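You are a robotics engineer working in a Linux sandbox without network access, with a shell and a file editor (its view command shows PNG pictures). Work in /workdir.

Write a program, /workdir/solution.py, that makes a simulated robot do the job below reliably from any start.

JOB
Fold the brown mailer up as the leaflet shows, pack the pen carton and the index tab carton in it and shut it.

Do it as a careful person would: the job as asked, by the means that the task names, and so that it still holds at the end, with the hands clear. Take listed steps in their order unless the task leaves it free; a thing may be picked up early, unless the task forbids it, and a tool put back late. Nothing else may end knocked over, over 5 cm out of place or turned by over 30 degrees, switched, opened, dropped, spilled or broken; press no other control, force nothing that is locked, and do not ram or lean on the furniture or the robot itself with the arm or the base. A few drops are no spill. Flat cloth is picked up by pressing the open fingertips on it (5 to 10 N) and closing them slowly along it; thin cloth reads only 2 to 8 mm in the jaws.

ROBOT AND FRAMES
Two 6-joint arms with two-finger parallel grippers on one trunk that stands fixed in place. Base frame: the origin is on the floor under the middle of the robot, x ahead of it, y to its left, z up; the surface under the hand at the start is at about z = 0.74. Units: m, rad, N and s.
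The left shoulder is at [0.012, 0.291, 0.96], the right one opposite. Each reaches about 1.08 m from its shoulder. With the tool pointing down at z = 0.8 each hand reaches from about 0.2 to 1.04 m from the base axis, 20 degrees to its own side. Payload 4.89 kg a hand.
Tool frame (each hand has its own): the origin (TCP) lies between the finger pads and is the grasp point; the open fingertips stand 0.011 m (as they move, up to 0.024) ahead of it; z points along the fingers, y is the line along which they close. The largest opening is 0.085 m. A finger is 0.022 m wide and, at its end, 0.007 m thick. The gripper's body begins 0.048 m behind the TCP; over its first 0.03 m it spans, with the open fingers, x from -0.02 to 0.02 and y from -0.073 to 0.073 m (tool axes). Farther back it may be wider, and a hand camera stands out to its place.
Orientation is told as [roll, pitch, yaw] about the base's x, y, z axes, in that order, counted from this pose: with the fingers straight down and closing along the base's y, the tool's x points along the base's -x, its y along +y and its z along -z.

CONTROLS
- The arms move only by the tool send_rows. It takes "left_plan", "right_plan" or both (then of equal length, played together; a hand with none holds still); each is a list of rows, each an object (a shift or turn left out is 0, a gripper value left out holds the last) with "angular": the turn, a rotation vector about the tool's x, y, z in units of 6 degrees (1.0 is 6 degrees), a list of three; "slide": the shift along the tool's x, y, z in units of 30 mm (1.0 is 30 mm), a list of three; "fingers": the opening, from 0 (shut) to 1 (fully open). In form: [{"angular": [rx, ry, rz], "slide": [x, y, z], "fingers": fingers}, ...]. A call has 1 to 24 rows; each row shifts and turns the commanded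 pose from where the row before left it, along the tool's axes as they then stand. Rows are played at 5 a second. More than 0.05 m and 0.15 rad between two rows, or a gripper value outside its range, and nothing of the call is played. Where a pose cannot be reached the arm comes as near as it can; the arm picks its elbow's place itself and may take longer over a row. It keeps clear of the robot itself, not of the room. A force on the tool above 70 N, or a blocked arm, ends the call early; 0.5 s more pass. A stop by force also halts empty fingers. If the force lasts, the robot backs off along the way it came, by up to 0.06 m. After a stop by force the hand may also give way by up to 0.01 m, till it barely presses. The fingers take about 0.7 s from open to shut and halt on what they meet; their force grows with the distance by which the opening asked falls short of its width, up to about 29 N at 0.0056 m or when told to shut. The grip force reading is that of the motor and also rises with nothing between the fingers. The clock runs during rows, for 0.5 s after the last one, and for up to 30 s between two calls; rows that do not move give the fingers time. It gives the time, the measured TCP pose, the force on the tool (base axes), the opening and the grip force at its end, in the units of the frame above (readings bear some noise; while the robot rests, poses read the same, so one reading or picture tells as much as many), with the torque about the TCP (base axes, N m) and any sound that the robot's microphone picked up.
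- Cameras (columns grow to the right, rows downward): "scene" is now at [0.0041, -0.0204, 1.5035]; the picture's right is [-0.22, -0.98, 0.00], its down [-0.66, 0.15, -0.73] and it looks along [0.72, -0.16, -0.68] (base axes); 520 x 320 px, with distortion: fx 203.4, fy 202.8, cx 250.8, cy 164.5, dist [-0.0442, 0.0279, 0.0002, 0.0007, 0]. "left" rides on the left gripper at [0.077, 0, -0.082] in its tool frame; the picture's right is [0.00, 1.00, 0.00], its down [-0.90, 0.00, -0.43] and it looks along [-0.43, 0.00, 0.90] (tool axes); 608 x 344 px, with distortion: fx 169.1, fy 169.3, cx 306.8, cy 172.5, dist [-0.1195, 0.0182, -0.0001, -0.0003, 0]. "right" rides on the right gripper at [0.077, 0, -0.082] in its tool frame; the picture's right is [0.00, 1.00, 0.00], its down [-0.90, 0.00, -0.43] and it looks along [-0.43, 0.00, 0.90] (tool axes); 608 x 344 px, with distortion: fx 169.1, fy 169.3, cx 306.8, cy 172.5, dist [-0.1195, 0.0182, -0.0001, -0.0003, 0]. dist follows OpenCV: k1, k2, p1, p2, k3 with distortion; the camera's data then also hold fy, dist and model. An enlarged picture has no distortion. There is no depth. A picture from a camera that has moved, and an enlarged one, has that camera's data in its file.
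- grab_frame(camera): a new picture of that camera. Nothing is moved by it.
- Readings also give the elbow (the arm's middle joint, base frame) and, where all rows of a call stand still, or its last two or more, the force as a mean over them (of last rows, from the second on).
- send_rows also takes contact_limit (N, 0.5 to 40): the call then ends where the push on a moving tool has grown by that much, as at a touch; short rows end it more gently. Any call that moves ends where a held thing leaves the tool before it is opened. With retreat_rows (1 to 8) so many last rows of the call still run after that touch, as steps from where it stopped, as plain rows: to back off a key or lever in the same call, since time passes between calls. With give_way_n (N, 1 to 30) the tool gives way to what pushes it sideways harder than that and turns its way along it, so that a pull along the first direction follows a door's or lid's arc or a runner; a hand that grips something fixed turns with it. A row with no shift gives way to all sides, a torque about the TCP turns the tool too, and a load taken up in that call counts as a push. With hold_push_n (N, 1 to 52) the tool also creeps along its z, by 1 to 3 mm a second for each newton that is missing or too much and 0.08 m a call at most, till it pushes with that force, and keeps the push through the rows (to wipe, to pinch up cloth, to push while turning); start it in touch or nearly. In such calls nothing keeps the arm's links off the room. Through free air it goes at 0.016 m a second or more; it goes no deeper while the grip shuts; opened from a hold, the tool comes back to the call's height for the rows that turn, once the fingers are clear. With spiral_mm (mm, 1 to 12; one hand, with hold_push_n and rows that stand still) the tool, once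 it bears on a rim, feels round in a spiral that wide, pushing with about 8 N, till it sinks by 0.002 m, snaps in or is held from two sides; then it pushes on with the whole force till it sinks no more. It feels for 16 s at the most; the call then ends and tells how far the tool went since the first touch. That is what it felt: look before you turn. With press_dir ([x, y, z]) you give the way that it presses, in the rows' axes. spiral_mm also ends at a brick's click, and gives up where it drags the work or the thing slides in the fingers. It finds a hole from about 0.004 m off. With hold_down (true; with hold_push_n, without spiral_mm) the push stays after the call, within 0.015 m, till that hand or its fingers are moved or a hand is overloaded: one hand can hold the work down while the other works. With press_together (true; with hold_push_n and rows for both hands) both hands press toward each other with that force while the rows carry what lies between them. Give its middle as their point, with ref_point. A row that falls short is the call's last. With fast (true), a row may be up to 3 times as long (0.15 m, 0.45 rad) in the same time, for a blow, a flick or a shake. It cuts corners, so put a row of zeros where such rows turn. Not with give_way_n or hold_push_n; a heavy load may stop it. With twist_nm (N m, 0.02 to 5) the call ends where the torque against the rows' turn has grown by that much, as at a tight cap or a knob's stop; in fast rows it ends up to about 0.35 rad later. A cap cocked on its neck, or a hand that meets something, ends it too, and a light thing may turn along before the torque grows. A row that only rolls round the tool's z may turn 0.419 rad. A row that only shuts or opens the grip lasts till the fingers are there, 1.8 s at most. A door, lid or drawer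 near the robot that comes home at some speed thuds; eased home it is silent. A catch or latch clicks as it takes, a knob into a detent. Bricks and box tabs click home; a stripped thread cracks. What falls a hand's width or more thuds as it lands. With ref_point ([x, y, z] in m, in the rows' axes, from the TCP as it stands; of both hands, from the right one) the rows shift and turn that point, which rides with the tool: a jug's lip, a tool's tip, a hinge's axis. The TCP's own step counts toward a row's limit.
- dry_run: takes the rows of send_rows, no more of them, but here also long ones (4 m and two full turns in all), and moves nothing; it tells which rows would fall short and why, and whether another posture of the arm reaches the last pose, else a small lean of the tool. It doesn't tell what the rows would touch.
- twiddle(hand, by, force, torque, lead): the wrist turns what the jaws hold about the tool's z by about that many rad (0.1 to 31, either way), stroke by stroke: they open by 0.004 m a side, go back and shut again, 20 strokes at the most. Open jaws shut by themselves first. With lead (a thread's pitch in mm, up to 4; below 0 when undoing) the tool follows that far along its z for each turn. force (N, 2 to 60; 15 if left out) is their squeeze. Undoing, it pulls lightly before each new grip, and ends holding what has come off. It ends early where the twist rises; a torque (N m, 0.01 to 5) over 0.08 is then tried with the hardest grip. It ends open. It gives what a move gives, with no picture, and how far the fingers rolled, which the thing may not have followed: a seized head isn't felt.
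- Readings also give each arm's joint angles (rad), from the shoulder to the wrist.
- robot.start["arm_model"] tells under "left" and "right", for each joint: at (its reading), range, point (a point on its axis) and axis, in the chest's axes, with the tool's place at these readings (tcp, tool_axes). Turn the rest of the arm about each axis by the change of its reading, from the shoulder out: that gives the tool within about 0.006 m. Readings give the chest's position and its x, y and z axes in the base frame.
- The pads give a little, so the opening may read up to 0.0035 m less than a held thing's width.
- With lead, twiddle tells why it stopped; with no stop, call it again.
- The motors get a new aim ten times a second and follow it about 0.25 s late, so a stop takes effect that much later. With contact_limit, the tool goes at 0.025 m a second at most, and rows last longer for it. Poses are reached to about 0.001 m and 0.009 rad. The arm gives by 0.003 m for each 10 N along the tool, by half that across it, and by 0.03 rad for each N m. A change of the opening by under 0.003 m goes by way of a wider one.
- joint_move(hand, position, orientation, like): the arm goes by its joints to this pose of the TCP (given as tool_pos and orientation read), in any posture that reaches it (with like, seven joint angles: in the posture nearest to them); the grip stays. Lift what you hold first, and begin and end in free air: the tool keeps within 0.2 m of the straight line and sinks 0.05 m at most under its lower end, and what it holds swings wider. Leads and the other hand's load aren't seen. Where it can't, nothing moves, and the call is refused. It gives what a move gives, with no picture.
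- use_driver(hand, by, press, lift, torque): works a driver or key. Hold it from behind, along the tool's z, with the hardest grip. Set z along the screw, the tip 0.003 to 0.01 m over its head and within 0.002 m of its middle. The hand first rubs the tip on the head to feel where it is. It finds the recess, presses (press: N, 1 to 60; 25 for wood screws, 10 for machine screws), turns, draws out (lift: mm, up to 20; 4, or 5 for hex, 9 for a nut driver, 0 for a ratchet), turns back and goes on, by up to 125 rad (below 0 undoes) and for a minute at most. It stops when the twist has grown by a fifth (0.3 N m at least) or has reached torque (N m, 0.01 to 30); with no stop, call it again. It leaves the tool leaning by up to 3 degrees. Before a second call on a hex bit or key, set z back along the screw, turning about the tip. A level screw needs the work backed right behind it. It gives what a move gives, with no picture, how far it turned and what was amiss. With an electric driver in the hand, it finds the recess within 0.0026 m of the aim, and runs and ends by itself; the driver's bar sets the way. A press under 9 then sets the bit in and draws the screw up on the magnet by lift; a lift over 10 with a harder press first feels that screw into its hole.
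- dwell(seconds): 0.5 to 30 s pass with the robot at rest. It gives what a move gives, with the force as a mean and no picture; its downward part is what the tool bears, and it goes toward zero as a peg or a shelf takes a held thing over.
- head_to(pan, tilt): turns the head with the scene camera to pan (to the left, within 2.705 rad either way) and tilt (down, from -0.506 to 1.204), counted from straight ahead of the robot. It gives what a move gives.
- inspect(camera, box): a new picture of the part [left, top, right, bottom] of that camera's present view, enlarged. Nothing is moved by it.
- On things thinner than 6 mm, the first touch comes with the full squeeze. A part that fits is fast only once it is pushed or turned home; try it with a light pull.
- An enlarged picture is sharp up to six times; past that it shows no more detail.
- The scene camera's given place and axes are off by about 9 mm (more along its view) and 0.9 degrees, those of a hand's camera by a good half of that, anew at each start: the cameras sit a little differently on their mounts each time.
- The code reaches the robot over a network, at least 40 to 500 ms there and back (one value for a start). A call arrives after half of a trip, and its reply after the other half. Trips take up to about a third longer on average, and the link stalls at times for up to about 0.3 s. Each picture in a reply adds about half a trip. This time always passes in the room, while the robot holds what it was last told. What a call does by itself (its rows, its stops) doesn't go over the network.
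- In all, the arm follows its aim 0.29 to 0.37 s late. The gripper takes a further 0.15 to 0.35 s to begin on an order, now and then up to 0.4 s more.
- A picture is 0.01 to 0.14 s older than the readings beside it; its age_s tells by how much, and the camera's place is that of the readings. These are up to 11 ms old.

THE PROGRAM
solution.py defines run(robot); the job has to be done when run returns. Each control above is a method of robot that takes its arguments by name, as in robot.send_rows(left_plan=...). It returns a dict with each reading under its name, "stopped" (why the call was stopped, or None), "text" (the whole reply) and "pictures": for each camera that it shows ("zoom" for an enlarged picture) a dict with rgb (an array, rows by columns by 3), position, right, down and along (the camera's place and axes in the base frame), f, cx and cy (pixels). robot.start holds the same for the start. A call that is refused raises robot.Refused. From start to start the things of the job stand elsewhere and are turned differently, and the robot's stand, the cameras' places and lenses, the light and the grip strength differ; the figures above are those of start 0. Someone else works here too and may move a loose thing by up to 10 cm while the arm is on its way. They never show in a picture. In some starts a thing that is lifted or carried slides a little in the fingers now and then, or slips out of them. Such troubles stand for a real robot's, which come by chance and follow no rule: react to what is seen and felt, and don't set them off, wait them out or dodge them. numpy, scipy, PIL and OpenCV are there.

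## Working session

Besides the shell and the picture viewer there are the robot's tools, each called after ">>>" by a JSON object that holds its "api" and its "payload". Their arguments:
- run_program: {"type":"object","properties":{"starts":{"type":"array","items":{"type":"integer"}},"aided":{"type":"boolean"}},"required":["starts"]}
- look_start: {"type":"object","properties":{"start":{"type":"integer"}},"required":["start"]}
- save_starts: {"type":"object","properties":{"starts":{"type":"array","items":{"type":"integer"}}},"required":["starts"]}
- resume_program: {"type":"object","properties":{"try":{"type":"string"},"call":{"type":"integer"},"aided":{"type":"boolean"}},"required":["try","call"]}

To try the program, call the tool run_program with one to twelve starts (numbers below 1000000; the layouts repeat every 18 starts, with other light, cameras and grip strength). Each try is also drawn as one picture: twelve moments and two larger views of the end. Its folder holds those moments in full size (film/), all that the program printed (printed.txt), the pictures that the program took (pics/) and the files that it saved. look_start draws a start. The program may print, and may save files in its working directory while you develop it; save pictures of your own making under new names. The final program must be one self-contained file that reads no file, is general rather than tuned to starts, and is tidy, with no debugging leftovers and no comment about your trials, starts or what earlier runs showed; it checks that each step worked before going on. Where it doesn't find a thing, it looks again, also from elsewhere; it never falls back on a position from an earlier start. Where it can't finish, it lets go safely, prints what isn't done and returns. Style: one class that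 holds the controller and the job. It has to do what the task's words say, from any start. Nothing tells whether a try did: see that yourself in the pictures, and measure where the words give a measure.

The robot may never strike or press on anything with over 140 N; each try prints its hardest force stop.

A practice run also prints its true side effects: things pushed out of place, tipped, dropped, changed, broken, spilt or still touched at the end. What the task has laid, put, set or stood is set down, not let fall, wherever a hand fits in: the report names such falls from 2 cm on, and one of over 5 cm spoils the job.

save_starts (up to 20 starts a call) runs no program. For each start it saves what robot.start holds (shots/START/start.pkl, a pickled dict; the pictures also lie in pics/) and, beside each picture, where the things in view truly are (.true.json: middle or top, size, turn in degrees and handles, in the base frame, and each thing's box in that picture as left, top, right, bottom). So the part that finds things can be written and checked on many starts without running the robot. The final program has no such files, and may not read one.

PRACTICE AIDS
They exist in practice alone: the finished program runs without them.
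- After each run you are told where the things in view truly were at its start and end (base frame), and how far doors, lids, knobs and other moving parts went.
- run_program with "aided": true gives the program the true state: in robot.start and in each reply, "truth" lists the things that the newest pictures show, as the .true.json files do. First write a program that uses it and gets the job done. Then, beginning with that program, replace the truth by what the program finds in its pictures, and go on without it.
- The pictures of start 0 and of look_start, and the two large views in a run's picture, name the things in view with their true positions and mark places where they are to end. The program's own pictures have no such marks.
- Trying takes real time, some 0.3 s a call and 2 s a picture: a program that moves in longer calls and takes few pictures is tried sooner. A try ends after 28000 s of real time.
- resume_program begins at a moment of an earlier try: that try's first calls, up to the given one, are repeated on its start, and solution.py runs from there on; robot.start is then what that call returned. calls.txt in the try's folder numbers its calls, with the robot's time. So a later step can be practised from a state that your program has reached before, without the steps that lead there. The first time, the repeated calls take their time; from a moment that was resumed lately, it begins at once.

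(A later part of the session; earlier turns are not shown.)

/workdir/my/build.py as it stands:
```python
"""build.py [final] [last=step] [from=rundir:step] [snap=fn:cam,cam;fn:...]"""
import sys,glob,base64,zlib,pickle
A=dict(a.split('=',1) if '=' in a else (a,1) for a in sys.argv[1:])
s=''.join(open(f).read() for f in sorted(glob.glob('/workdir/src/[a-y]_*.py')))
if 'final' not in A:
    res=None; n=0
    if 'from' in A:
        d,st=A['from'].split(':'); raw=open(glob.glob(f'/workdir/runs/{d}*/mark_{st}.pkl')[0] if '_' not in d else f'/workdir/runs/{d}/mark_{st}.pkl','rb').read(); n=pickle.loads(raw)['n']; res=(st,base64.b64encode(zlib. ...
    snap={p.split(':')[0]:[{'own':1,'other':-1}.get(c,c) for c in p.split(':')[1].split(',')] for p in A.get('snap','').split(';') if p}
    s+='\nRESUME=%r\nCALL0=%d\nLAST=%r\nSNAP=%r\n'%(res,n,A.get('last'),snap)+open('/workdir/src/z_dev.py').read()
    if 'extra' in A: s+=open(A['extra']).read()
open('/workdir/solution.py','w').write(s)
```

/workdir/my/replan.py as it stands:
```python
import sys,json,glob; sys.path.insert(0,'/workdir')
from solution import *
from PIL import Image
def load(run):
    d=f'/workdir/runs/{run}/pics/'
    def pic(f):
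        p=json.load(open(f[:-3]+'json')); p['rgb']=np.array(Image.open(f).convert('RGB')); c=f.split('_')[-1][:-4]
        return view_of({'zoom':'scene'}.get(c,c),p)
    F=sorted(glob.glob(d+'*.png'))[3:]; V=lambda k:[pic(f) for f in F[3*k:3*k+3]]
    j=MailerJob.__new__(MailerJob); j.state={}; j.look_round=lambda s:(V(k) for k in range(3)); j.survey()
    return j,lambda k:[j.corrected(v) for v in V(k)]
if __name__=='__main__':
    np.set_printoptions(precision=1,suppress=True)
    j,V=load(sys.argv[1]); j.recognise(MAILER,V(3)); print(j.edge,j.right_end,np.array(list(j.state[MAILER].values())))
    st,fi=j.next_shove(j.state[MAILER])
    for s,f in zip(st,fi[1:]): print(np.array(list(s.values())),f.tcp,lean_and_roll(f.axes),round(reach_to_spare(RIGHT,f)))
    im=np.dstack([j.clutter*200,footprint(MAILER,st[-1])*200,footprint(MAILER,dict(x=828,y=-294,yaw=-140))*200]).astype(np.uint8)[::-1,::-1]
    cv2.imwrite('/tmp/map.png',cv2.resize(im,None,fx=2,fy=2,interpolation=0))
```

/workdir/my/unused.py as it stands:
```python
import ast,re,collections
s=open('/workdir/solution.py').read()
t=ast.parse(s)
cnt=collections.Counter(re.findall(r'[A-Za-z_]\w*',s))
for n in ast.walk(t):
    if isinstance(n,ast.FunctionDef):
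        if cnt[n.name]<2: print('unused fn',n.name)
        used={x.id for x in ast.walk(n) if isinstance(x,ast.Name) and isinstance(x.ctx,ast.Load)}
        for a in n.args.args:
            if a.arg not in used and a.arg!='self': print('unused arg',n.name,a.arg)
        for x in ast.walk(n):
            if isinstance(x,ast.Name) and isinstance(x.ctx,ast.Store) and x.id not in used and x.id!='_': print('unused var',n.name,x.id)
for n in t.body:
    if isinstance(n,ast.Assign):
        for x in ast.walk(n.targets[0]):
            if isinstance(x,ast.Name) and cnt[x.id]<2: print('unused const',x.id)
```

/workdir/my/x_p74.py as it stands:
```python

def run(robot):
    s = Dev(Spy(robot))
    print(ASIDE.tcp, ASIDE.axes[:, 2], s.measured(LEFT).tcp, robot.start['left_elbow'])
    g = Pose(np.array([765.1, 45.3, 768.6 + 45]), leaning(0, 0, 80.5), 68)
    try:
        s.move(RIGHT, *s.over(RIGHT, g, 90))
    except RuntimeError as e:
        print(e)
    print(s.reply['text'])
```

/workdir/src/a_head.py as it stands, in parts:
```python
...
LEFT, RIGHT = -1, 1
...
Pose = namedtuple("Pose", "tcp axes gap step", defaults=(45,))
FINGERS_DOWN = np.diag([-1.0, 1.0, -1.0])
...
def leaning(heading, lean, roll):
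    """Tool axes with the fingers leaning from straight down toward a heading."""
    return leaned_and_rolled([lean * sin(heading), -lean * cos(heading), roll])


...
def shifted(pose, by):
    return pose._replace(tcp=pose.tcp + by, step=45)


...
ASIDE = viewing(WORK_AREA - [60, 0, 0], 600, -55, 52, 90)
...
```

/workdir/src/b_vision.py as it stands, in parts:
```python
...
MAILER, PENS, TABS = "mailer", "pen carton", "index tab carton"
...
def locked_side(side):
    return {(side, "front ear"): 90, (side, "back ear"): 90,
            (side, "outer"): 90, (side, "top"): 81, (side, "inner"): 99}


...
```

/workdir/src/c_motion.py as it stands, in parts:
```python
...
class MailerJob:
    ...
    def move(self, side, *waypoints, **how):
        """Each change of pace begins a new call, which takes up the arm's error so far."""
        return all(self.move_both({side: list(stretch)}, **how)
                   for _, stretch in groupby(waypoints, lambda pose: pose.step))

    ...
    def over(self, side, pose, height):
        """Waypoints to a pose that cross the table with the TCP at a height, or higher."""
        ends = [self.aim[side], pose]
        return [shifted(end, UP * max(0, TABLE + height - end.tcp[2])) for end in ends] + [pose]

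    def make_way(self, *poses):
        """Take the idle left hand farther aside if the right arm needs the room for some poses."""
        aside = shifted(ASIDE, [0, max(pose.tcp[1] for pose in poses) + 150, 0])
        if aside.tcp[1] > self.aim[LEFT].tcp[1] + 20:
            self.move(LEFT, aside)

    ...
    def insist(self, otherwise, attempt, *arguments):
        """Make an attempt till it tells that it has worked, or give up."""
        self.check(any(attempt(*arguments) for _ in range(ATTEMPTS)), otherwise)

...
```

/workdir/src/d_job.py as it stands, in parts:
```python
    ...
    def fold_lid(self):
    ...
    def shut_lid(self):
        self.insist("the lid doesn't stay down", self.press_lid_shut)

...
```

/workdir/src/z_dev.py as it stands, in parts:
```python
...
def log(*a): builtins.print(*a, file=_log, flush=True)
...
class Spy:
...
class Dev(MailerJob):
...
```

```bash
cd /workdir && cat > my/mkx.py <<'E'
import sys,pickle,base64,zlib; sys.path.insert(0,'/workdir/my')
from replan import *
def mk(run,name,m,upd,body):
    j,V=load(run)
    j.state[MAILER]={'x':m[0],'y':m[1],'yaw':-90,'back':86,'lid':0,'front':88}|locked_side(1)|locked_side(-1)
    j.state|=upd
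    d={k:getattr(j,k) for k in ('state','mounts','card_tint','clutter','edge','right_end')}
    open(f'/workdir/my/{name}.py','w').write(f'''

def run(robot):
    s = Dev(Spy(robot)); s.__dict__.update(pickle.loads(zlib.decompress(base64.b64decode({base64.b64encode(zlib.compress(pickle.dumps(d)))!r}))))
{body}
''')
rest='''    s.insist("pens", s.pack, PENS); s.insist("back", s.push_pens_back); s.insist("tabs", s.pack, TABS); s.fold_lid(); s.shut_lid()'''
mk('070_start73','x_p73',(665,-555),{PENS:dict(x=716,y=-202,yaw=-77),TABS:dict(x=800,y=-138,yaw=-71)},rest)
mk('070_start74','x_p74',(664,-453),{PENS:dict(x=765,y=45,yaw=80)},rest)
E
python my/mkx.py && python my/build.py extra=my/x_p73.py
```

```text
(no output)
```

>>> {"api": "resume_program", "payload": {"try": "070_start73", "call": 214, "aided": true}}

```text
start 73: the program ran to its end; ended at 659 s after 193 calls; force stops 0; side effects: none; picture: runs/073_start73/film.png
truly, at the start (base frame, m): brown mailer middle [0.798, -0.484, 0.741], turned -21.0 degrees; pen carton middle [0.942, -0.133, 0.749], turned -63.0 degrees; brown mailer inside top [0.799, -0.48, 0.743], turned -21.0 degrees; index tab carton middle [0.656, -0.248, 0.749], turned 139.0 degrees; figure eight block middle [0.665, 0.392, 0.765], turned -95.0 degrees; word block middle [0.67, 0.282, 0.765], turned -92.0 degrees; brown mailer left front ear middle [0.662, -0.52, 0.741], turned to -0.0 degrees (shut 90.0, open 0.0); brown mailer left inner wall middle [0.62, -0.415, 0.741], turned to 0.0 degrees (shut 90.0, open 0.0); brown mailer left wall top middle [0.651, -0.427, 0.741], turned to 0.0 degrees (shut 90.0, open 0.0); sign foot middle [0.8, 0.28, 0.771], turned -90.0 degrees; brown mailer left outer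 wall middle [0.683, -0.439, 0.741], turned to -0.0 degrees (shut 90.0, open 0.0); figure two block middle [0.67, 0.172, 0.765], turned -84.0 degrees; brown mailer front wall middle [0.767, -0.563, 0.741], turned to 0.0 degrees (shut 90.0, open 0.0); brown mailer left back ear middle [0.722, -0.365, 0.741], turned to 0.0 degrees (shut 90.0, open 0.0); offer board middle [0.926, 0.3, 0.785], turned -90.0 degrees
truly, at the end (base frame, m): brown mailer middle [0.647, -0.241, 0.741], turned -91.0 degrees; brown mailer left wall top middle [0.648, -0.15, 0.803], turned to 80.3 degrees (shut 90.0, open 0.0); brown mailer right wall top middle [0.645, -0.331, 0.803], turned to 82.7 degrees (shut 90.0, open 0.0); figure six block middle [0.68, 0.082, 0.765], turned -93.0 degrees; brown mailer left outer wall middle [0.649, -0.147, 0.772], turned to 89.6 degrees (shut 90.0, open 0.0); brown mailer right outer wall middle [0.644, -0.334, 0.772], turned to 89.5 degrees (shut 90.0, open 0.0); brown mailer left inner wall middle [0.648, -0.154, 0.774], turned to 98.9 degrees (shut 90.0, open 0.0); brown mailer left front ear middle [0.615, -0.15, 0.773], turned to 89.4 degrees (shut 90.0, open 0.0); brown mailer right inner wall middle [0.645, -0.327, 0.773], turned to 96.6 degrees (shut 90.0, open 0.0); brown mailer right front ear middle [0.611, -0.33, 0.773], turned to 89.4 degrees (shut 90.0, open 0.0); brown mailer left lid wing middle [0.653, -0.16, 0.778], turned to 94.6 degrees (shut 90.0, open 0.0); figure three block middle [0.79, 0.057, 0.765], turned -85.0 degrees; figure two block middle [0.67, 0.172, 0.765], turned -84.0 degrees; brown mailer lid middle [0.651, -0.241, 0.8], turned to 94.9 degrees (shut 90.0, open 0.0); brown mailer tuck flap middle [0.597, -0.239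, 0.771], turned to 84.0 degrees (shut 90.0, open 0.0); brown mailer back wall middle [0.702, -0.242, 0.772], turned to 87.5 degrees (shut 90.0, open 0.0)
truly, parts that move: brown mailer left front ear turns from 90 (shut) to 0 (open) degrees: -0 at the start, -0 to 155 on the way, 89.4 at the end; brown mailer left inner wall turns from 90 (shut) to 0 (open) degrees: 0 at the start, 0 to 109.1 on the way, 98.9 at the end; brown mailer left wall top turns from 90 (shut) to 0 (open) degrees: 0 at the start, 0 to 97.9 on the way, 80.3 at the end; brown mailer left outer wall turns from 90 (shut) to 0 (open) degrees: -0 at the start, -0 to 90.4 on the way, 89.6 at the end; brown mailer front wall turns from 90 (shut) to 0 (open) degrees: 0 at the start, -0.4 to 102.7 on the way, 83.7 at the end; brown mailer left back ear turns from 90 (shut) to 0 (open) degrees: 0 at the start, -30 to 165.9 on the way, 89.5 at the end; brown mailer lid turns from 90 (shut) to 0 (open) degrees: -0 at the start, -1.1 to 95.1 on the way, 94.9 at the end; brown mailer back wall turns from 90 (shut) to 0 (open) degrees: -0 at the start, -0 to 147.5 on the way, 87.5 at the end
```

```bash
cd /workdir && head -75 runs/073_start73/log.txt | cut -c1-170; python my/build.py extra=my/x_p74.py
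```

```text
[2 371s] pack:1033 R F1 w86 lwt=80 low=90 lbe=90 liw=99 lfe=90 bw=86 fw=87 rwt=82 riw=97 PEN(716,-202,-77) IND(662,-177,-77) 
  SEE[6] pack:1034 pen ok 100/138 (716,-204,-76) err 0.3 -1.5 0.5 | rfe=90 rbe=89
[7 377s] pick:935 R F1 w63  
  SEE[11] pick:936 pen ok 98/138 (716,-203,-77) err -0.2 -1.5 -0.1 | 
[12 379s] pick:939 R F1 w63  
[13 381s] pick:940 R e0,0,7 F2 w63  stopped in row 4 (right hand): the force on the tool changed by as much as was asked; the commanded pose now lies on the row's line, a
[14 382s] pick:944 R F0 w63  
  SEE[18] pick:945 pen ok 101/138 (716,-204,-77) err -0.2 -1.6 -0.2 | 
  SEE[22] pick:946 ind ok 0/90 48/77 (661,-178,-75) err -1.1 -1.0 1.6 | 
  SEE[26] pick:929 pen ok 101/138 (716,-204,-77) err -0.1 -1.6 -0.1 | 
[27 392s] drag:887 R F1 w0  
[28 393s] drag:888 R F9 w0  
[29 395s] drag:888 R e0,1,2 F7 w0 PEN(763,-248,-77) 
[30 396s] drag:889 R F1 w0  
  SEE[34] pick:932 pen ok 126/138 (763,-249,-77) err 0.2 -0.9 -0.4 | 
[35 402s] pick:935 R F0 w63  
  SEE[39] pick:936 pen ok 130/138 (763,-249,-77) err 0.1 -1.5 -0.3 | 
[40 404s] pick:939 R F1 w63  
[41 406s] pick:940 R e-1,-1,-2 F1 w63  
[42 408s] pick:941 R F3 w44  
[43 412s] pack:1036 R e3,-2,2 F1 w44  
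  SEE[47] lower:1007 mai ok 281/507 281/507 282/507 281/507 (664,-556,-91) err -0.6 -1.2 -0.5 back=86(86) lid=0(0) | row=90
  SEE[47] lower:1012 pen ok 85/138 (662,-556,90) err -0.5 -1.0 0.1 tilt14 z=96(95) roll=-13 pitch=1 | 
[48 418s] lower:1016 R F1 w44  
[49 419s] lower:1016 R F1 w44 PENin(-0,15,-1) 
[50 421s] pack:1040 R F1 w50 PENin(-0,18,-0) 
[51 423s] pack:1041 R F1 w50  
  SEE[55] pack:1042 mai ok 300/508 300/508 300/508 300/508 (666,-556,-91) err -0.5 -1.0 -0.0 back=85(86) lid=1(0) | 
  SEE[55] pack:1042 pen ok 94/138 94/138 (684,-556,89) err -0.0 -1.2 -0.1 | 
[56 429s] push_pens_back:1054 R F1 w0  
[57 430s] push_pens_back:1054 R F1 w0  
[58 432s] push_pens_back:1055 R F1 w0  
[59 435s] push_pens_back:1056 R F1 w0 PENin(-0,30,-0) 
[60 436s] push_pens_back:1059 R F1 w0  
  SEE[64] push_pens_back:1060 mai ok 341/562 346/563 341/562 341/562 (666,-555,-91) err -1.1 -0.2 -0.2 back=85(86) lid=1(0) | 
  SEE[64] push_pens_back:1060 pen ok 96/138 96/138 (698,-557,89) err 0.6 -1.6 0.1 | 
[65 442s] pack:1033 R e2,1,1 F1 w86  
  SEE[69] pack:1034 ind ok 77/90 (662,-179,-77) err 0.2 -1.5 0.0 | 
[70 446s] pick:935 R F0 w86  
  SEE[74] pick:936 ind ok 69/90 (661,-178,-78) err -0.8 -1.1 -0.5 | 
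[75 449s] pick:939 R F1 w86  
[76 450s] pick:940 R F1 w86  
[77 452s] pick:941 R F1 w80  
[78 456s] pack:1036 R e2,-2,0 F1 w80  
  SEE[82] lower:1007 mai ok 334/555 335/556 333/552 334/555 (666,-555,-91) err -1.0 0.1 -0.2 back=85(86) lid=1(0) | 
  SEE[82] lower:1012 ind ok 62/90 (646,-557,90) err -0.9 -0.2 0.9 z=85(84) roll=1 pitch=-1 | 
[83 463s] lower:1016 R e-0,2,1 F1 w80  
[84 465s] lower:1016 R F1 w80 INDin(0,-21,-0) stopped in row 4 (right hand): the force on the tool changed by as much as was asked; the commanded pose now lies on the row
[85 467s] lower:1024 R F1 w80 INDin(0,-17,0) 
[86 468s] pack:1040 R F0 w85  
[87 470s] pack:1041 R F1 w85  
  SEE[91] pack:1042 mai ok 324/555 325/556 324/554 324/555 (670,-555,-91) err -0.7 -0.2 -0.2 back=85(86) lid=1(0) | 
  SEE[91] pack:1042 ind ok 43/90 43/90 (652,-556,89) err -1.9 -1.2 -0.3 | 
[92 475s] take_side_wall:1443 R F1 w34  
  SEE[96] take_side_wall:1444 mai ok 372/568 371/567 373/569 372/568 (671,-556,-91) err -0.5 -0.5 0.0 back=85(86) lid=1(0) | 
[97 478s] take_side_wall:1445 R F1 w34  
[98 482s] take_side_wall:1446 R F0 w34  
[99 484s] take_side_wall:1447 R F0 w9  
[100 488s] carry:1100 R F1 w9  
[101 490s] fold_lid:1455 L F1 w0  
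[102 493s] take_side_wall:1443 L F1 w34  
  SEE[106] take_side_wall:1444 mai ok 244/413 244/413 244/413 244/413 (645,-247,-90) err 0.1 -0.4 0.0 back=86(86) lid=-0(0) | 
[107 497s] take_side_wall:1445 L F1 w34  
[108 501s] take_side_wall:1446 L F0 w34  
[109 502s] take_side_wall:1447 L F2 w9  
[110 504s] let_go:1342 R F1 w34  
[111 506s] let_go:1343 R F1 w0  
[112 509s] pinch_wing:1377 R F1 w36  
  SEE[116] pinch_wing:1378 mai ok 338/581 353/594 339/581 (645,-248,-90) err 0.1 -1.7 0.1 back=87(86) lid=-2(0) | 
[117 513s] pinch_wing:1379 R F1 w36  
[118 514s] pinch_wing:1379 R F1 w36  
[119 516s] pinch_wing:1380 R F2 w3  
[120 519s] crease_wing:1388 L F5 w9 R F4 w3 rlw=95 
[121 521s] crease_wing:1389 R F1 w3 rlw=40 
[122 522s] crease_wing:1390 R F1 w24  
```

>>> {"api": "resume_program", "payload": {"try": "070_start74", "call": 209, "aided": true}}

```text
start 74: the program crashed; ended at 411 s after 2 calls; force stops 0; side effects: none; picture: runs/074_start74/film.png
truly, at the start (base frame, m): brown mailer middle [0.828, -0.207, 0.741], turned 178.0 degrees; pen carton middle [0.671, 0.025, 0.749], turned 74.0 degrees; brown mailer inside top [0.828, -0.211, 0.743], turned 178.0 degrees; index tab carton middle [0.845, 0.051, 0.749], turned -134.0 degrees; figure two block middle [0.67, 0.272, 0.765], turned -84.0 degrees; figure six block middle [0.68, 0.182, 0.765], turned -93.0 degrees; figure three block middle [0.79, 0.157, 0.765], turned -85.0 degrees; word block middle [0.67, 0.382, 0.765], turned -92.0 degrees; grooved post middle [0.9, 0.201, 0.798], turned -180.0 degrees; grooved post middle [0.9, 0.149, 0.798], turned -180.0 degrees; sign foot middle [0.8, 0.38, 0.771], turned -90.0 degrees; post holder middle [0.9, 0.175, 0.755], turned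 -90.0 degrees; brown mailer right inner wall middle [0.637, -0.202, 0.741], turned to 0.0 degrees (shut 90.0, open 0.0); brown mailer right wall top middle [0.67, -0.203, 0.741], turned to 0.0 degrees (shut 90.0, open 0.0); figure eight block middle [0.665, 0.492, 0.765], turned -95.0 degrees; offer board middle [0.926, 0.4, 0.785], turned -90.0 degrees
truly, at the end (base frame, m): brown mailer middle [0.664, -0.453, 0.741], turned -90.0 degrees; pen carton middle [0.764, 0.047, 0.749], turned 81.0 degrees; brown mailer inside top [0.668, -0.453, 0.743], turned -90.0 degrees; index tab carton middle [0.845, 0.051, 0.749], turned -134.0 degrees; figure six block middle [0.68, 0.182, 0.765], turned -93.0 degrees; figure three block middle [0.79, 0.157, 0.765], turned -85.0 degrees; figure two block middle [0.67, 0.272, 0.765], turned -84.0 degrees; grooved post middle [0.9, 0.149, 0.798], turned -180.0 degrees; post holder middle [0.9, 0.175, 0.755], turned -90.0 degrees; grooved post middle [0.9, 0.201, 0.798], turned -180.0 degrees; brown mailer left lid wing middle [0.731, -0.349, 0.855], turned to 0.2 degrees (shut 90.0, open 0.0); brown mailer left outer wall middle [0.665, -0.359, 0.772], turned to 89.6 degrees (shut 90.0, open 0.0); brown mailer left wall top middle [0.665, -0.363, 0.803], turned to 79.3 degrees (shut 90.0, open 0.0); sign foot middle [0.8, 0.38, 0.771], turned -90.0 degrees
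truly, parts that move: brown mailer right inner wall turns from 90 (shut) to 0 (open) degrees: 0 at the start, 0 to 0 on the way, 0 at the end; brown mailer right wall top turns from 90 (shut) to 0 (open) degrees: 0 at the start, 0 to 0 on the way, 0 at the end; brown mailer left lid wing turns from 90 (shut) to 0 (open) degrees: 0.2 at the start, 0.2 to 0.2 on the way, 0.2 at the end; brown mailer left outer wall turns from 90 (shut) to 0 (open) degrees: 89.6 at the start, 89.6 to 89.6 on the way, 89.6 at the end; brown mailer left wall top turns from 90 (shut) to 0 (open) degrees: 79.3 at the start, 79.3 to 79.3 on the way, 79.3 at the end
Traceback (most recent call last):
  File "solution.py", line 1667, in run
    s.insist("pens", s.pack, PENS); s.insist("back", s.push_pens_back); s.insist("tabs", s.pack, TABS); s.fold_lid(); s.shut_lid()
    ~~~~~~~~^^^^^^^^^^^^^^^^^^^^^^
  File "solution.py", line 631, in insist
    self.check(any(attempt(*arguments) for _ in range(ATTEMPTS)), otherwise)
               ~~~^^^^^^^^^^^^^^^^^^^^^^^^^^^^^^^^^^^^^^^^^^^^^^
  File "solution.py", line 631, in <genexpr>
    self.check(any(attempt(*arguments) for _ in range(ATTEMPTS)), otherwise)
                   ~~~~~~~^^^^^^^^^^^^
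  File "solution.py", line 1033, in pack
    self.move(RIGHT, *self.over(RIGHT, outlook, 120))
    ~~~~~~~~~^^^^^^^^^^^^^^^^^^^^^^^^^^^^^^^^^^^^^^^^
  File "solution.py", line 600, in move
    return all(self.move_both({side: list(stretch)}, **how)
  File "solution.py", line 600, in <genexpr>
    return all(self.move_both({side: list(stretch)}, **how)
               ~~~~~~~~~~~~~~^^^^^^^^^^^^^^^^^^^^^^^^^^^^^^
  File "solution.py", line 594, in move_both
    self.check(short < 50, f"the {NAME[side]} arm doesn't reach")
    ~~~~~~~~~~^^^^^^^^^^^^^^^^^^^^^^^^^^^^^^^^^^^^^^^^^^^^^^^^^^^
  File "solution.py", line 627, in check
    raise RuntimeError(otherwise)
RuntimeError: the right arm doesn't reach
```

```bash
cd /workdir && head -70 runs/074_start74/log.txt | cut -c1-170
```

```text
[2 410s] pack:1033 R e14,237,-46 F1 w63 low=90 lwt=79 PEN(764,47,81) IND(845,51,-134) right hand out of reach, approached as far as the arm can: row 1 (row 1: the arm wou
```

```bash
cd /workdir && cat >> my/mkx.py <<'E'
mk('070_start74','x_p74',(664,-453),{PENS:dict(x=765,y=45,yaw=80)},'''    s.make_way(s.aim[RIGHT])
    s.move(RIGHT, *s.over(RIGHT, Pose(np.array([700., -260, 900]), FINGERS_DOWN, 85), 120))
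    def dry(p):
        last = s.aim[RIGHT]; turn = Rotation.from_matrix(last.axes.T @ p.axes).as_rotvec(degrees=True)
        r = robot.dry_run(right_plan=[{"slide": (last.axes.T @ (p.tcp - last.tcp) / 30).tolist(), "angular": (turn / 6).tolist()}])
        return 'X' if 'other arm' in r['text'] else '.'
    for dy in (0, 150, 300):
        s.move(LEFT, shifted(ASIDE, [0, dy, 0]))
        for off in (-130, -80, -30):
            log(dy, off, *[''.join(dry(Pose(np.array([x, dy + off, 870.]), leaning(35, lean, roll), 85)) for lean, roll in ((0, -70), (0, 100), (24, 35))) for x in (640, 780, 900)])
    s.move(LEFT, ASIDE)
'''+rest)
E
python my/mkx.py && python my/build.py extra=my/x_p74.py
```

```text
(no output)
```

>>> {"api": "resume_program", "payload": {"try": "070_start74", "call": 209, "aided": true}}

```text
start 74: the program ran to its end; ended at 787 s after 277 calls; force stops 0; side effects: none; picture: runs/075_start74/film.png
truly, at the start (base frame, m): brown mailer middle [0.828, -0.207, 0.741], turned 178.0 degrees; pen carton middle [0.671, 0.025, 0.749], turned 74.0 degrees; brown mailer inside top [0.828, -0.211, 0.743], turned 178.0 degrees; index tab carton middle [0.845, 0.051, 0.749], turned -134.0 degrees; figure two block middle [0.67, 0.272, 0.765], turned -84.0 degrees; figure six block middle [0.68, 0.182, 0.765], turned -93.0 degrees; figure three block middle [0.79, 0.157, 0.765], turned -85.0 degrees; word block middle [0.67, 0.382, 0.765], turned -92.0 degrees; grooved post middle [0.9, 0.201, 0.798], turned -180.0 degrees; grooved post middle [0.9, 0.149, 0.798], turned -180.0 degrees; sign foot middle [0.8, 0.38, 0.771], turned -90.0 degrees; post holder middle [0.9, 0.175, 0.755], turned -90.0 degrees; brown mailer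 right inner wall middle [0.637, -0.202, 0.741], turned to 0.0 degrees (shut 90.0, open 0.0); brown mailer right wall top middle [0.67, -0.203, 0.741], turned to 0.0 degrees (shut 90.0, open 0.0); figure eight block middle [0.665, 0.492, 0.765], turned -95.0 degrees; offer board middle [0.926, 0.4, 0.785], turned -90.0 degrees
truly, at the end (base frame, m): brown mailer middle [0.647, -0.243, 0.741], turned -92.0 degrees; brown mailer left wall top middle [0.65, -0.153, 0.803], turned to 78.7 degrees (shut 90.0, open 0.0); brown mailer right wall top middle [0.643, -0.333, 0.803], turned to 80.2 degrees (shut 90.0, open 0.0); brown mailer left outer wall middle [0.65, -0.15, 0.772], turned to 89.6 degrees (shut 90.0, open 0.0); brown mailer left inner wall middle [0.65, -0.157, 0.774], turned to 100.5 degrees (shut 90.0, open 0.0); brown mailer right outer wall middle [0.643, -0.337, 0.772], turned to 89.6 degrees (shut 90.0, open 0.0); brown mailer left front ear middle [0.616, -0.152, 0.773], turned to 89.4 degrees (shut 90.0, open 0.0); brown mailer left lid wing middle [0.651, -0.161, 0.778], turned to 89.6 degrees (shut 90.0, open 0.0); brown mailer right inner wall middle [0.644, -0.33, 0.774], turned to 99.0 degrees (shut 90.0, open 0.0); brown mailer right front ear middle [0.61, -0.332, 0.773], turned to 89.4 degrees (shut 90.0, open 0.0); brown mailer lid middle [0.647, -0.243, 0.8], turned to 91.2 degrees (shut 90.0, open 0.0); figure six block middle [0.68, 0.182, 0.765], turned -93.0 degrees; brown mailer tuck flap middle [0.595, -0.241, 0.771], turned to 88.2 degrees (shut 90.0, open 0.0); brown mailer back wall middle [0.7, -0.245, 0.772], turned to 91.2 degrees (shut 90.0, open 0.0); brown mailer front wall middle [0.589, -0.241, 0.771], turned to 83.0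 degrees (shut 90.0, open 0.0); figure three block middle [0.79, 0.157, 0.765], turned -85.0 degrees
truly, parts that move: brown mailer right inner wall turns from 90 (shut) to 0 (open) degrees: 0 at the start, 0 to 99.2 on the way, 99 at the end; brown mailer right wall top turns from 90 (shut) to 0 (open) degrees: 0 at the start, 0 to 81.5 on the way, 80.2 at the end; brown mailer left lid wing turns from 90 (shut) to 0 (open) degrees: 0.2 at the start, -0.8 to 172 on the way, 89.6 at the end; brown mailer left outer wall turns from 90 (shut) to 0 (open) degrees: 89.6 at the start, 89.6 to 90.4 on the way, 89.6 at the end; brown mailer left wall top turns from 90 (shut) to 0 (open) degrees: 79.3 at the start, 78.5 to 79.5 on the way, 78.7 at the end; brown mailer lid turns from 90 (shut) to 0 (open) degrees: 0.1 at the start, -1.5 to 91.3 on the way, 91.2 at the end; brown mailer back wall turns from 90 (shut) to 0 (open) degrees: 83.9 at the start, 82.9 to 91.2 on the way, 91.2 at the end; brown mailer front wall turns from 90 (shut) to 0 (open) degrees: 88.1 at the start, 83 to 88.1 on the way, 83 at the end
```

```bash
cd /workdir && head -80 runs/075_start74/log.txt | cut -c1-170
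```

```text
[2 411s] make_way:620 L F1 w85 low=90 lwt=79 PEN(764,47,81) IND(845,51,-134) 
[3 414s] run:1668 R F0 w85 bw=84 fw=88 riw=98 
[4 416s] run:1674 L e2,-1,-1 F1 w85  
0 -130 ... ... ...
0 -80 ... ... ...
0 -30 ... ... ...
[5 428s] run:1674 L F1 w85  
150 -130 ... ... ...
150 -80 ... ... ...
150 -30 ... ... ...
[6 440s] run:1674 L F1 w85  
300 -130 ... ... ...
300 -80 ... ... ...
300 -30 ... ... ...
[7 452s] run:1677 L F1 w85  
[8 454s] pack:1033 R F1 w85  
  SEE[12] pack:1034 pen ok 117/138 (765,45,81) err 1.4 -2.0 -0.2 | rwt=81 rfe=90 rbe=90 row=90
  SEE[16] pick:929 pen ok 116/138 (765,45,81) err 1.4 -2.1 -0.2 | 
[17 463s] make_way:620 L e2,-1,-3 F1 w85  
[18 465s] drag:887 R e-0,-1,-3 F1 w0  
[19 467s] drag:888 R e-1,1,2 F4 w0  
[20 469s] drag:888 R e-0,1,2 F5 w0 PEN(721,48,82) 
[21 470s] drag:889 R F1 w0  
  SEE[25] pick:932 pen ok 138/138 (720,46,82) err 0.4 -1.6 -0.3 | 
[26 476s] pick:935 R e-0,0,4 F1 w63  
  SEE[30] pick:936 pen ok 137/138 (720,46,82) err 0.1 -1.6 -0.0 | 
[31 480s] pick:939 R F0 w63  
[32 482s] pick:940 R F1 w63  
[33 484s] pick:941 R F1 w44  
[34 489s] pack:1036 R F1 w44  
  SEE[38] lower:1007 mai ok 287/491 288/491 287/491 287/491 (664,-454,-90) err -0.0 -1.0 -0.1 back=83(84) lid=1(0) | liw=100
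  SEE[38] lower:1012 pen ok 115/138 (663,-453,90) err -0.5 -0.7 0.1 tilt14 z=87(87) roll=-14 pitch=-0 | 
[39 497s] lower:1016 R F1 w44 lfe=90 
[40 499s] lower:1016 R F1 w44 PENin(-0,17,0) 
[41 500s] pack:1040 R F1 w50  
[42 503s] pack:1041 R F1 w50  
  SEE[46] pack:1042 mai ok 309/499 309/499 309/500 309/499 (664,-454,-90) err 0.0 -0.9 -0.1 back=83(84) lid=1(0) | 
  SEE[46] pack:1042 pen ok 89/138 89/138 (683,-455,90) err 0.5 -1.2 -0.1 | 
[47 510s] push_pens_back:1054 R F0 w0  
[48 512s] push_pens_back:1054 R F1 w0 lbe=90 
[49 513s] push_pens_back:1055 R F0 w0  
[50 516s] push_pens_back:1056 R F1 w0 PENin(1,28,-0) 
[51 518s] push_pens_back:1059 R F0 w0  
  SEE[55] push_pens_back:1060 mai ok 346/537 346/540 349/541 346/537 (666,-454,-90) err -0.3 -0.7 -0.4 back=83(84) lid=1(0) | 
  SEE[55] push_pens_back:1060 pen ok 99/138 (696,-456,90) err 1.7 -2.3 -0.3 | 
[56 525s] pack:1033 R e2,-2,0 F1 w85  
  SEE[60] pack:1034 ind ok 58/90 58/90 (846,48,45) err 1.0 -2.9 -1.0 | 
  SEE[64] pick:929 ind ok 58/90 58/90 (846,48,45) err 0.7 -2.8 -1.2 | 
[65 536s] drag:887 R e-1,2,1 F2 w0  
[66 537s] drag:888 R e-0,0,3 F4 w0  
[67 538s] drag:888 R e-0,-0,3 F4 w0 IND(821,27,-134) 
[68 540s] drag:889 R F1 w0  
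  SEE[72] pick:932 ind ok 72/90 (821,25,46) err -0.4 -0.7 -0.3 | 
[73 546s] pick:935 R F0 w85  
  SEE[77] pick:936 ind ok 58/90 58/90 (821,24,45) err 0.3 -2.1 -1.0 | 
[78 551s] pick:939 R F1 w85  
[79 552s] pick:940 R F2 w85  
[80 555s] pick:941 R F1 w80  
[81 560s] pack:1036 R F1 w80  
  SEE[85] lower:1007 mai ok 325/530 325/530 324/527 325/530 (665,-453,-90) err -0.5 -0.3 -0.5 back=85(84) lid=-0(0) | 
  SEE[85] lower:1012 ind ok 61/90 (638,-456,91) err -0.5 -1.3 0.6 z=85(84) roll=2 pitch=-1 | 
[86 568s] lower:1016 R e3,1,0 F1 w80  
[87 570s] lower:1016 R F0 w80 INDin(-1,-23,-0) stopped in row 4 (right hand): the force on the tool changed by as much as was asked; the commanded pose now lies on the ro
[88 572s] lower:1024 R F0 w80 INDin(-1,-18,0) 
[89 573s] pack:1040 R F0 w85  
[90 575s] pack:1041 R F0 w85  
  SEE[94] pack:1042 mai ok 331/543 331/542 331/543 331/543 (667,-453,-90) err -0.5 -0.3 -0.3 back=85(84) lid=-1(0) | 
  SEE[94] pack:1042 ind ok 36/90 36/90 (648,-455,90) err -0.9 -2.7 0.3 | 
[95 582s] take_side_wall:1443 R F1 w34  
  SEE[99] take_side_wall:1444 mai ok 379/559 380/561 379/558 379/559 (666,-454,-90) err -0.6 -1.1 -0.0 back=83(84) lid=1(0) | 
[100 587s] take_side_wall:1445 R F1 w34  
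[101 591s] take_side_wall:1446 R F1 w34  
[102 593s] take_side_wall:1447 R F1 w10  
[103 596s] carry:1100 R F2 w10  
[104 599s] fold_lid:1455 L F0 w0  
[105 602s] take_side_wall:1443 L F1 w34  
  SEE[109] take_side_wall:1444 mai ok 275/455 275/455 274/454 275/455 (646,-245,-90) err -0.3 -1.2 0.1 back=83(84) lid=1(0) | 
[110 607s] take_side_wall:1445 L F1 w34  
[111 611s] take_side_wall:1446 L F1 w34  
[112 613s] take_side_wall:1447 L F3 w10  
```

```bash
cd /workdir && python my/build.py final && python my/unused.py; awk 'length>100' solution.py; cp solution.py solution_076.py; cp -r src src_bak76
```

```text
unused var scan score
unused var scan score
unused fn __init__
```

>>> {"api": "run_program", "payload": {"starts": [83,84,85,86,87,88,89,90,91,92,93,94]}}

```text
start 83: the program ran to its end; ended at 619 s after 365 calls; force stops 0; side effects: none; picture: runs/076_start83/film.png
truly, at the start (base frame, m): brown mailer middle [0.783, -0.419, 0.741], turned -51.0 degrees; pen carton middle [0.778, -0.088, 0.749], turned 3.0 degrees; brown mailer inside top [0.786, -0.416, 0.743], turned -51.0 degrees; index tab carton middle [0.933, -0.111, 0.749], turned 23.0 degrees; brown mailer left front ear middle [0.647, -0.382, 0.741], turned to -0.0 degrees (shut 90.0, open 0.0); brown mailer front wall middle [0.718, -0.472, 0.741], turned to 0.0 degrees (shut 90.0, open 0.0); brown mailer left wall top middle [0.684, -0.296, 0.741], turned to 0.0 degrees (shut 90.0, open 0.0); brown mailer left inner wall middle [0.663, -0.27, 0.741], turned to 0.0 degrees (shut 90.0, open 0.0); brown mailer left outer wall middle [0.705, -0.322, 0.741], turned to -0.0 degrees (shut 90.0, open 0.0); figure eight block middle [0.665, 0.392, 0.765], turned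 -95.0 degrees; word block middle [0.67, 0.282, 0.765], turned -92.0 degrees; brown mailer right front ear middle [0.79, -0.559, 0.741], turned to -0.0 degrees (shut 90.0, open 0.0); brown mailer left back ear middle [0.776, -0.278, 0.741], turned to 0.0 degrees (shut 90.0, open 0.0); brown mailer back wall middle [0.849, -0.365, 0.741], turned to -0.0 degrees (shut 90.0, open 0.0); brown mailer right outer wall middle [0.861, -0.515, 0.741], turned to -0.0 degrees (shut 90.0, open 0.0)
truly, at the end (base frame, m): brown mailer middle [0.641, -0.245, 0.741], turned -92.0 degrees; brown mailer right wall top middle [0.638, -0.335, 0.803], turned to 81.0 degrees (shut 90.0, open 0.0); brown mailer left wall top middle [0.644, -0.154, 0.803], turned to 84.5 degrees (shut 90.0, open 0.0); brown mailer right outer wall middle [0.638, -0.338, 0.772], turned to 89.6 degrees (shut 90.0, open 0.0); brown mailer left outer wall middle [0.644, -0.151, 0.772], turned to 89.6 degrees (shut 90.0, open 0.0); figure six block middle [0.68, 0.082, 0.765], turned -93.0 degrees; brown mailer right inner wall middle [0.638, -0.331, 0.774], turned to 98.2 degrees (shut 90.0, open 0.0); brown mailer left front ear middle [0.61, -0.153, 0.773], turned to 89.4 degrees (shut 90.0, open 0.0); brown mailer left inner wall middle [0.644, -0.158, 0.773], turned to 94.8 degrees (shut 90.0, open 0.0); brown mailer right front ear middle [0.604, -0.334, 0.773], turned to 89.4 degrees (shut 90.0, open 0.0); brown mailer left lid wing middle [0.644, -0.163, 0.778], turned to 91.0 degrees (shut 90.0, open 0.0); figure three block middle [0.79, 0.057, 0.765], turned -85.0 degrees; brown mailer lid middle [0.641, -0.245, 0.8], turned to 91.3 degrees (shut 90.0, open 0.0); figure two block middle [0.67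, 0.172, 0.765], turned -84.0 degrees; brown mailer back wall middle [0.694, -0.246, 0.772], turned to 91.2 degrees (shut 90.0, open 0.0); brown mailer tuck flap middle [0.589, -0.243, 0.771], turned to 88.2 degrees (shut 90.0, open 0.0)
truly, parts that move: brown mailer left front ear turns from 90 (shut) to 0 (open) degrees: -0 at the start, -0 to 155.2 on the way, 89.4 at the end; brown mailer front wall turns from 90 (shut) to 0 (open) degrees: 0 at the start, -0.6 to 103.8 on the way, 83.4 at the end; brown mailer left wall top turns from 90 (shut) to 0 (open) degrees: 0 at the start, 0 to 98.2 on the way, 84.5 at the end; brown mailer left inner wall turns from 90 (shut) to 0 (open) degrees: 0 at the start, 0 to 96.7 on the way, 94.8 at the end; brown mailer left outer wall turns from 90 (shut) to 0 (open) degrees: -0 at the start, -0 to 90.3 on the way, 89.6 at the end; brown mailer right front ear turns from 90 (shut) to 0 (open) degrees: -0 at the start, -0 to 157 on the way, 89.4 at the end; brown mailer left back ear turns from 90 (shut) to 0 (open) degrees: 0 at the start, -44.4 to 162.6 on the way, 89.5 at the end; brown mailer back wall turns from 90 (shut) to 0 (open) degrees: -0 at the start, -0.1 to 150.9 on the way, 91.2 at the end

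start 84: the program ran to its end; ended at 605 s after 339 calls; force stops 0; side effects: none; picture: runs/076_start84/film.png
truly, at the start (base frame, m): brown mailer middle [0.738, -0.421, 0.741], turned -85.0 degrees; pen carton middle [0.918, -0.195, 0.749], turned 3.0 degrees; brown mailer inside top [0.741, -0.421, 0.743], turned -85.0 degrees; index tab carton middle [0.843, -0.098, 0.749], turned -174.0 degrees; figure six block middle [0.68, 0.132, 0.765], turned -93.0 degrees; brown mailer front wall middle [0.654, -0.428, 0.741], turned to 0.0 degrees (shut 90.0, open 0.0); brown mailer left front ear middle [0.645, -0.315, 0.741], turned to -0.0 degrees (shut 90.0, open 0.0); figure two block middle [0.67, 0.222, 0.765], turned -84.0 degrees; figure three block middle [0.79, 0.107, 0.765], turned -85.0 degrees; brown mailer right front ear middle [0.664, -0.541, 0.741], turned to -0.0 degrees (shut 90.0, open 0.0); brown mailer left outer wall middle [0.727, -0.297, 0.741], turned to -0.0 degrees (shut 90.0, open 0.0); brown mailer left wall top middle [0.724, -0.264, 0.741], turned to 0.0 degrees (shut 90.0, open 0.0); brown mailer left inner wall middle [0.721, -0.231, 0.741], turned to 0.0 degrees (shut 90.0, open 0.0); grooved post middle [0.9, 0.099, 0.798], turned -180.0 degrees; brown mailer right outer wall middle [0.748, -0.545, 0.741], turned to -0.0 degrees (shut 90.0, open 0.0); word block middle [0.67, 0.332, 0.765], turned -92.0 degrees
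truly, at the end (base frame, m): brown mailer middle [0.645, -0.242, 0.741], turned -91.0 degrees; brown mailer left wall top middle [0.647, -0.152, 0.803], turned to 79.8 degrees (shut 90.0, open 0.0); brown mailer right wall top middle [0.644, -0.332, 0.803], turned to 79.1 degrees (shut 90.0, open 0.0); brown mailer left outer wall middle [0.647, -0.149, 0.772], turned to 89.6 degrees (shut 90.0, open 0.0); brown mailer right outer wall middle [0.644, -0.336, 0.772], turned to 89.6 degrees (shut 90.0, open 0.0); brown mailer left inner wall middle [0.647, -0.156, 0.774], turned to 99.5 degrees (shut 90.0, open 0.0); brown mailer right inner wall middle [0.644, -0.328, 0.774], turned to 100.1 degrees (shut 90.0, open 0.0); brown mailer left front ear middle [0.613, -0.151, 0.773], turned to 89.5 degrees (shut 90.0, open 0.0); brown mailer left lid wing middle [0.648, -0.161, 0.778], turned to 92.9 degrees (shut 90.0, open 0.0); brown mailer right front ear middle [0.61, -0.332, 0.773], turned to 89.4 degrees (shut 90.0, open 0.0); figure six block middle [0.68, 0.132, 0.765], turned -93.0 degrees; figure three block middle [0.79, 0.107, 0.765], turned -85.0 degrees; brown mailer lid middle [0.646, -0.242, 0.8], turned to 91.6 degrees (shut 90.0, open 0.0); brown mailer back wall middle [0.699, -0.243, 0.772], turned to 91.0 degrees (shut 90.0, open 0.0); brown mailer tuck flap middle [0.594, -0.241, 0.771], turned to 87.8 degrees (shut 90.0, open 0.0); brown mailer front wall middle [0.588, -0.241, 0.771], turned to 82.9 degrees (shut 90.0, open 0.0)
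truly, parts that move: brown mailer front wall turns from 90 (shut) to 0 (open) degrees: 0 at the start, -0.9 to 103.8 on the way, 82.9 at the end; brown mailer left front ear turns from 90 (shut) to 0 (open) degrees: -0 at the start, -0 to 155.9 on the way, 89.5 at the end; brown mailer right front ear turns from 90 (shut) to 0 (open) degrees: -0 at the start, -0 to 156.5 on the way, 89.4 at the end; brown mailer left outer wall turns from 90 (shut) to 0 (open) degrees: -0 at the start, -0 to 90.3 on the way, 89.6 at the end; brown mailer left wall top turns from 90 (shut) to 0 (open) degrees: 0 at the start, 0 to 89.6 on the way, 79.8 at the end; brown mailer left inner wall turns from 90 (shut) to 0 (open) degrees: 0 at the start, 0 to 110.1 on the way, 99.5 at the end; brown mailer right outer wall turns from 90 (shut) to 0 (open) degrees: -0 at the start, -0 to 90.2 on the way, 89.6 at the end; brown mailer left back ear turns from 90 (shut) to 0 (open) degrees: 0 at the start, -27.9 to 161.2 on the way, 89.5 at the end

start 85: the program ran to its end; ended at 688 s after 385 calls; force stops 0; side effects: none; picture: runs/076_start85/film.png
truly, at the start (base frame, m): brown mailer middle [0.749, -0.268, 0.741], turned -38.0 degrees; pen carton middle [0.692, 0.023, 0.749], turned -109.0 degrees; brown mailer inside top [0.751, -0.265, 0.743], turned -38.0 degrees; index tab carton middle [0.867, 0.056, 0.749], turned -45.0 degrees; figure six block middle [0.68, 0.182, 0.765], turned -93.0 degrees; brown mailer left front ear middle [0.608, -0.265, 0.741], turned to -0.0 degrees (shut 90.0, open 0.0); brown mailer front wall middle [0.697, -0.335, 0.741], turned to 0.0 degrees (shut 90.0, open 0.0); figure three block middle [0.79, 0.157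, 0.765], turned -85.0 degrees; brown mailer left outer wall middle [0.65, -0.193, 0.741], turned to -0.0 degrees (shut 90.0, open 0.0); brown mailer left wall top middle [0.624, -0.172, 0.741], turned to 0.0 degrees (shut 90.0, open 0.0); figure two block middle [0.67, 0.272, 0.765], turned -84.0 degrees; brown mailer left inner wall middle [0.597, -0.152, 0.741], turned to 0.0 degrees (shut 90.0, open 0.0); brown mailer left lid wing middle [0.768, -0.072, 0.741], turned to 0.0 degrees (shut 90.0, open 0.0); grooved post middle [0.9, 0.149, 0.798], turned -180.0 degrees; brown mailer right front ear middle [0.788, -0.404, 0.741], turned to -0.0 degrees (shut 90.0, open 0.0); brown mailer left back ear middle [0.709, -0.133, 0.741], turned to 0.0 degrees (shut 90.0, open 0.0)
truly, at the end (base frame, m): brown mailer middle [0.645, -0.246, 0.741], turned -91.0 degrees; brown mailer left wall top middle [0.646, -0.156, 0.803], turned to 79.1 degrees (shut 90.0, open 0.0); brown mailer right wall top middle [0.645, -0.336, 0.803], turned to 83.0 degrees (shut 90.0, open 0.0); brown mailer left outer wall middle [0.646, -0.152, 0.772], turned to 89.6 degrees (shut 90.0, open 0.0); brown mailer right outer wall middle [0.645, -0.339, 0.772], turned to 89.6 degrees (shut 90.0, open 0.0); brown mailer left inner wall middle [0.646, -0.159, 0.774], turned to 100.1 degrees (shut 90.0, open 0.0); brown mailer left front ear middle [0.612, -0.155, 0.773], turned to 89.4 degrees (shut 90.0, open 0.0); brown mailer left lid wing middle [0.648, -0.164, 0.778], turned to 91.0 degrees (shut 90.0, open 0.0); brown mailer right inner wall middle [0.645, -0.332, 0.773], turned to 96.3 degrees (shut 90.0, open 0.0); brown mailer right front ear middle [0.611, -0.336, 0.773], turned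 to 89.5 degrees (shut 90.0, open 0.0); brown mailer lid middle [0.646, -0.246, 0.8], turned to 91.9 degrees (shut 90.0, open 0.0); figure six block middle [0.68, 0.182, 0.765], turned -93.0 degrees; brown mailer tuck flap middle [0.594, -0.245, 0.771], turned to 87.5 degrees (shut 90.0, open 0.0); brown mailer back wall middle [0.699, -0.246, 0.772], turned to 90.7 degrees (shut 90.0, open 0.0); brown mailer front wall middle [0.588, -0.245, 0.771], turned to 83.0 degrees (shut 90.0, open 0.0); figure three block middle [0.79, 0.157, 0.765], turned -85.0 degrees
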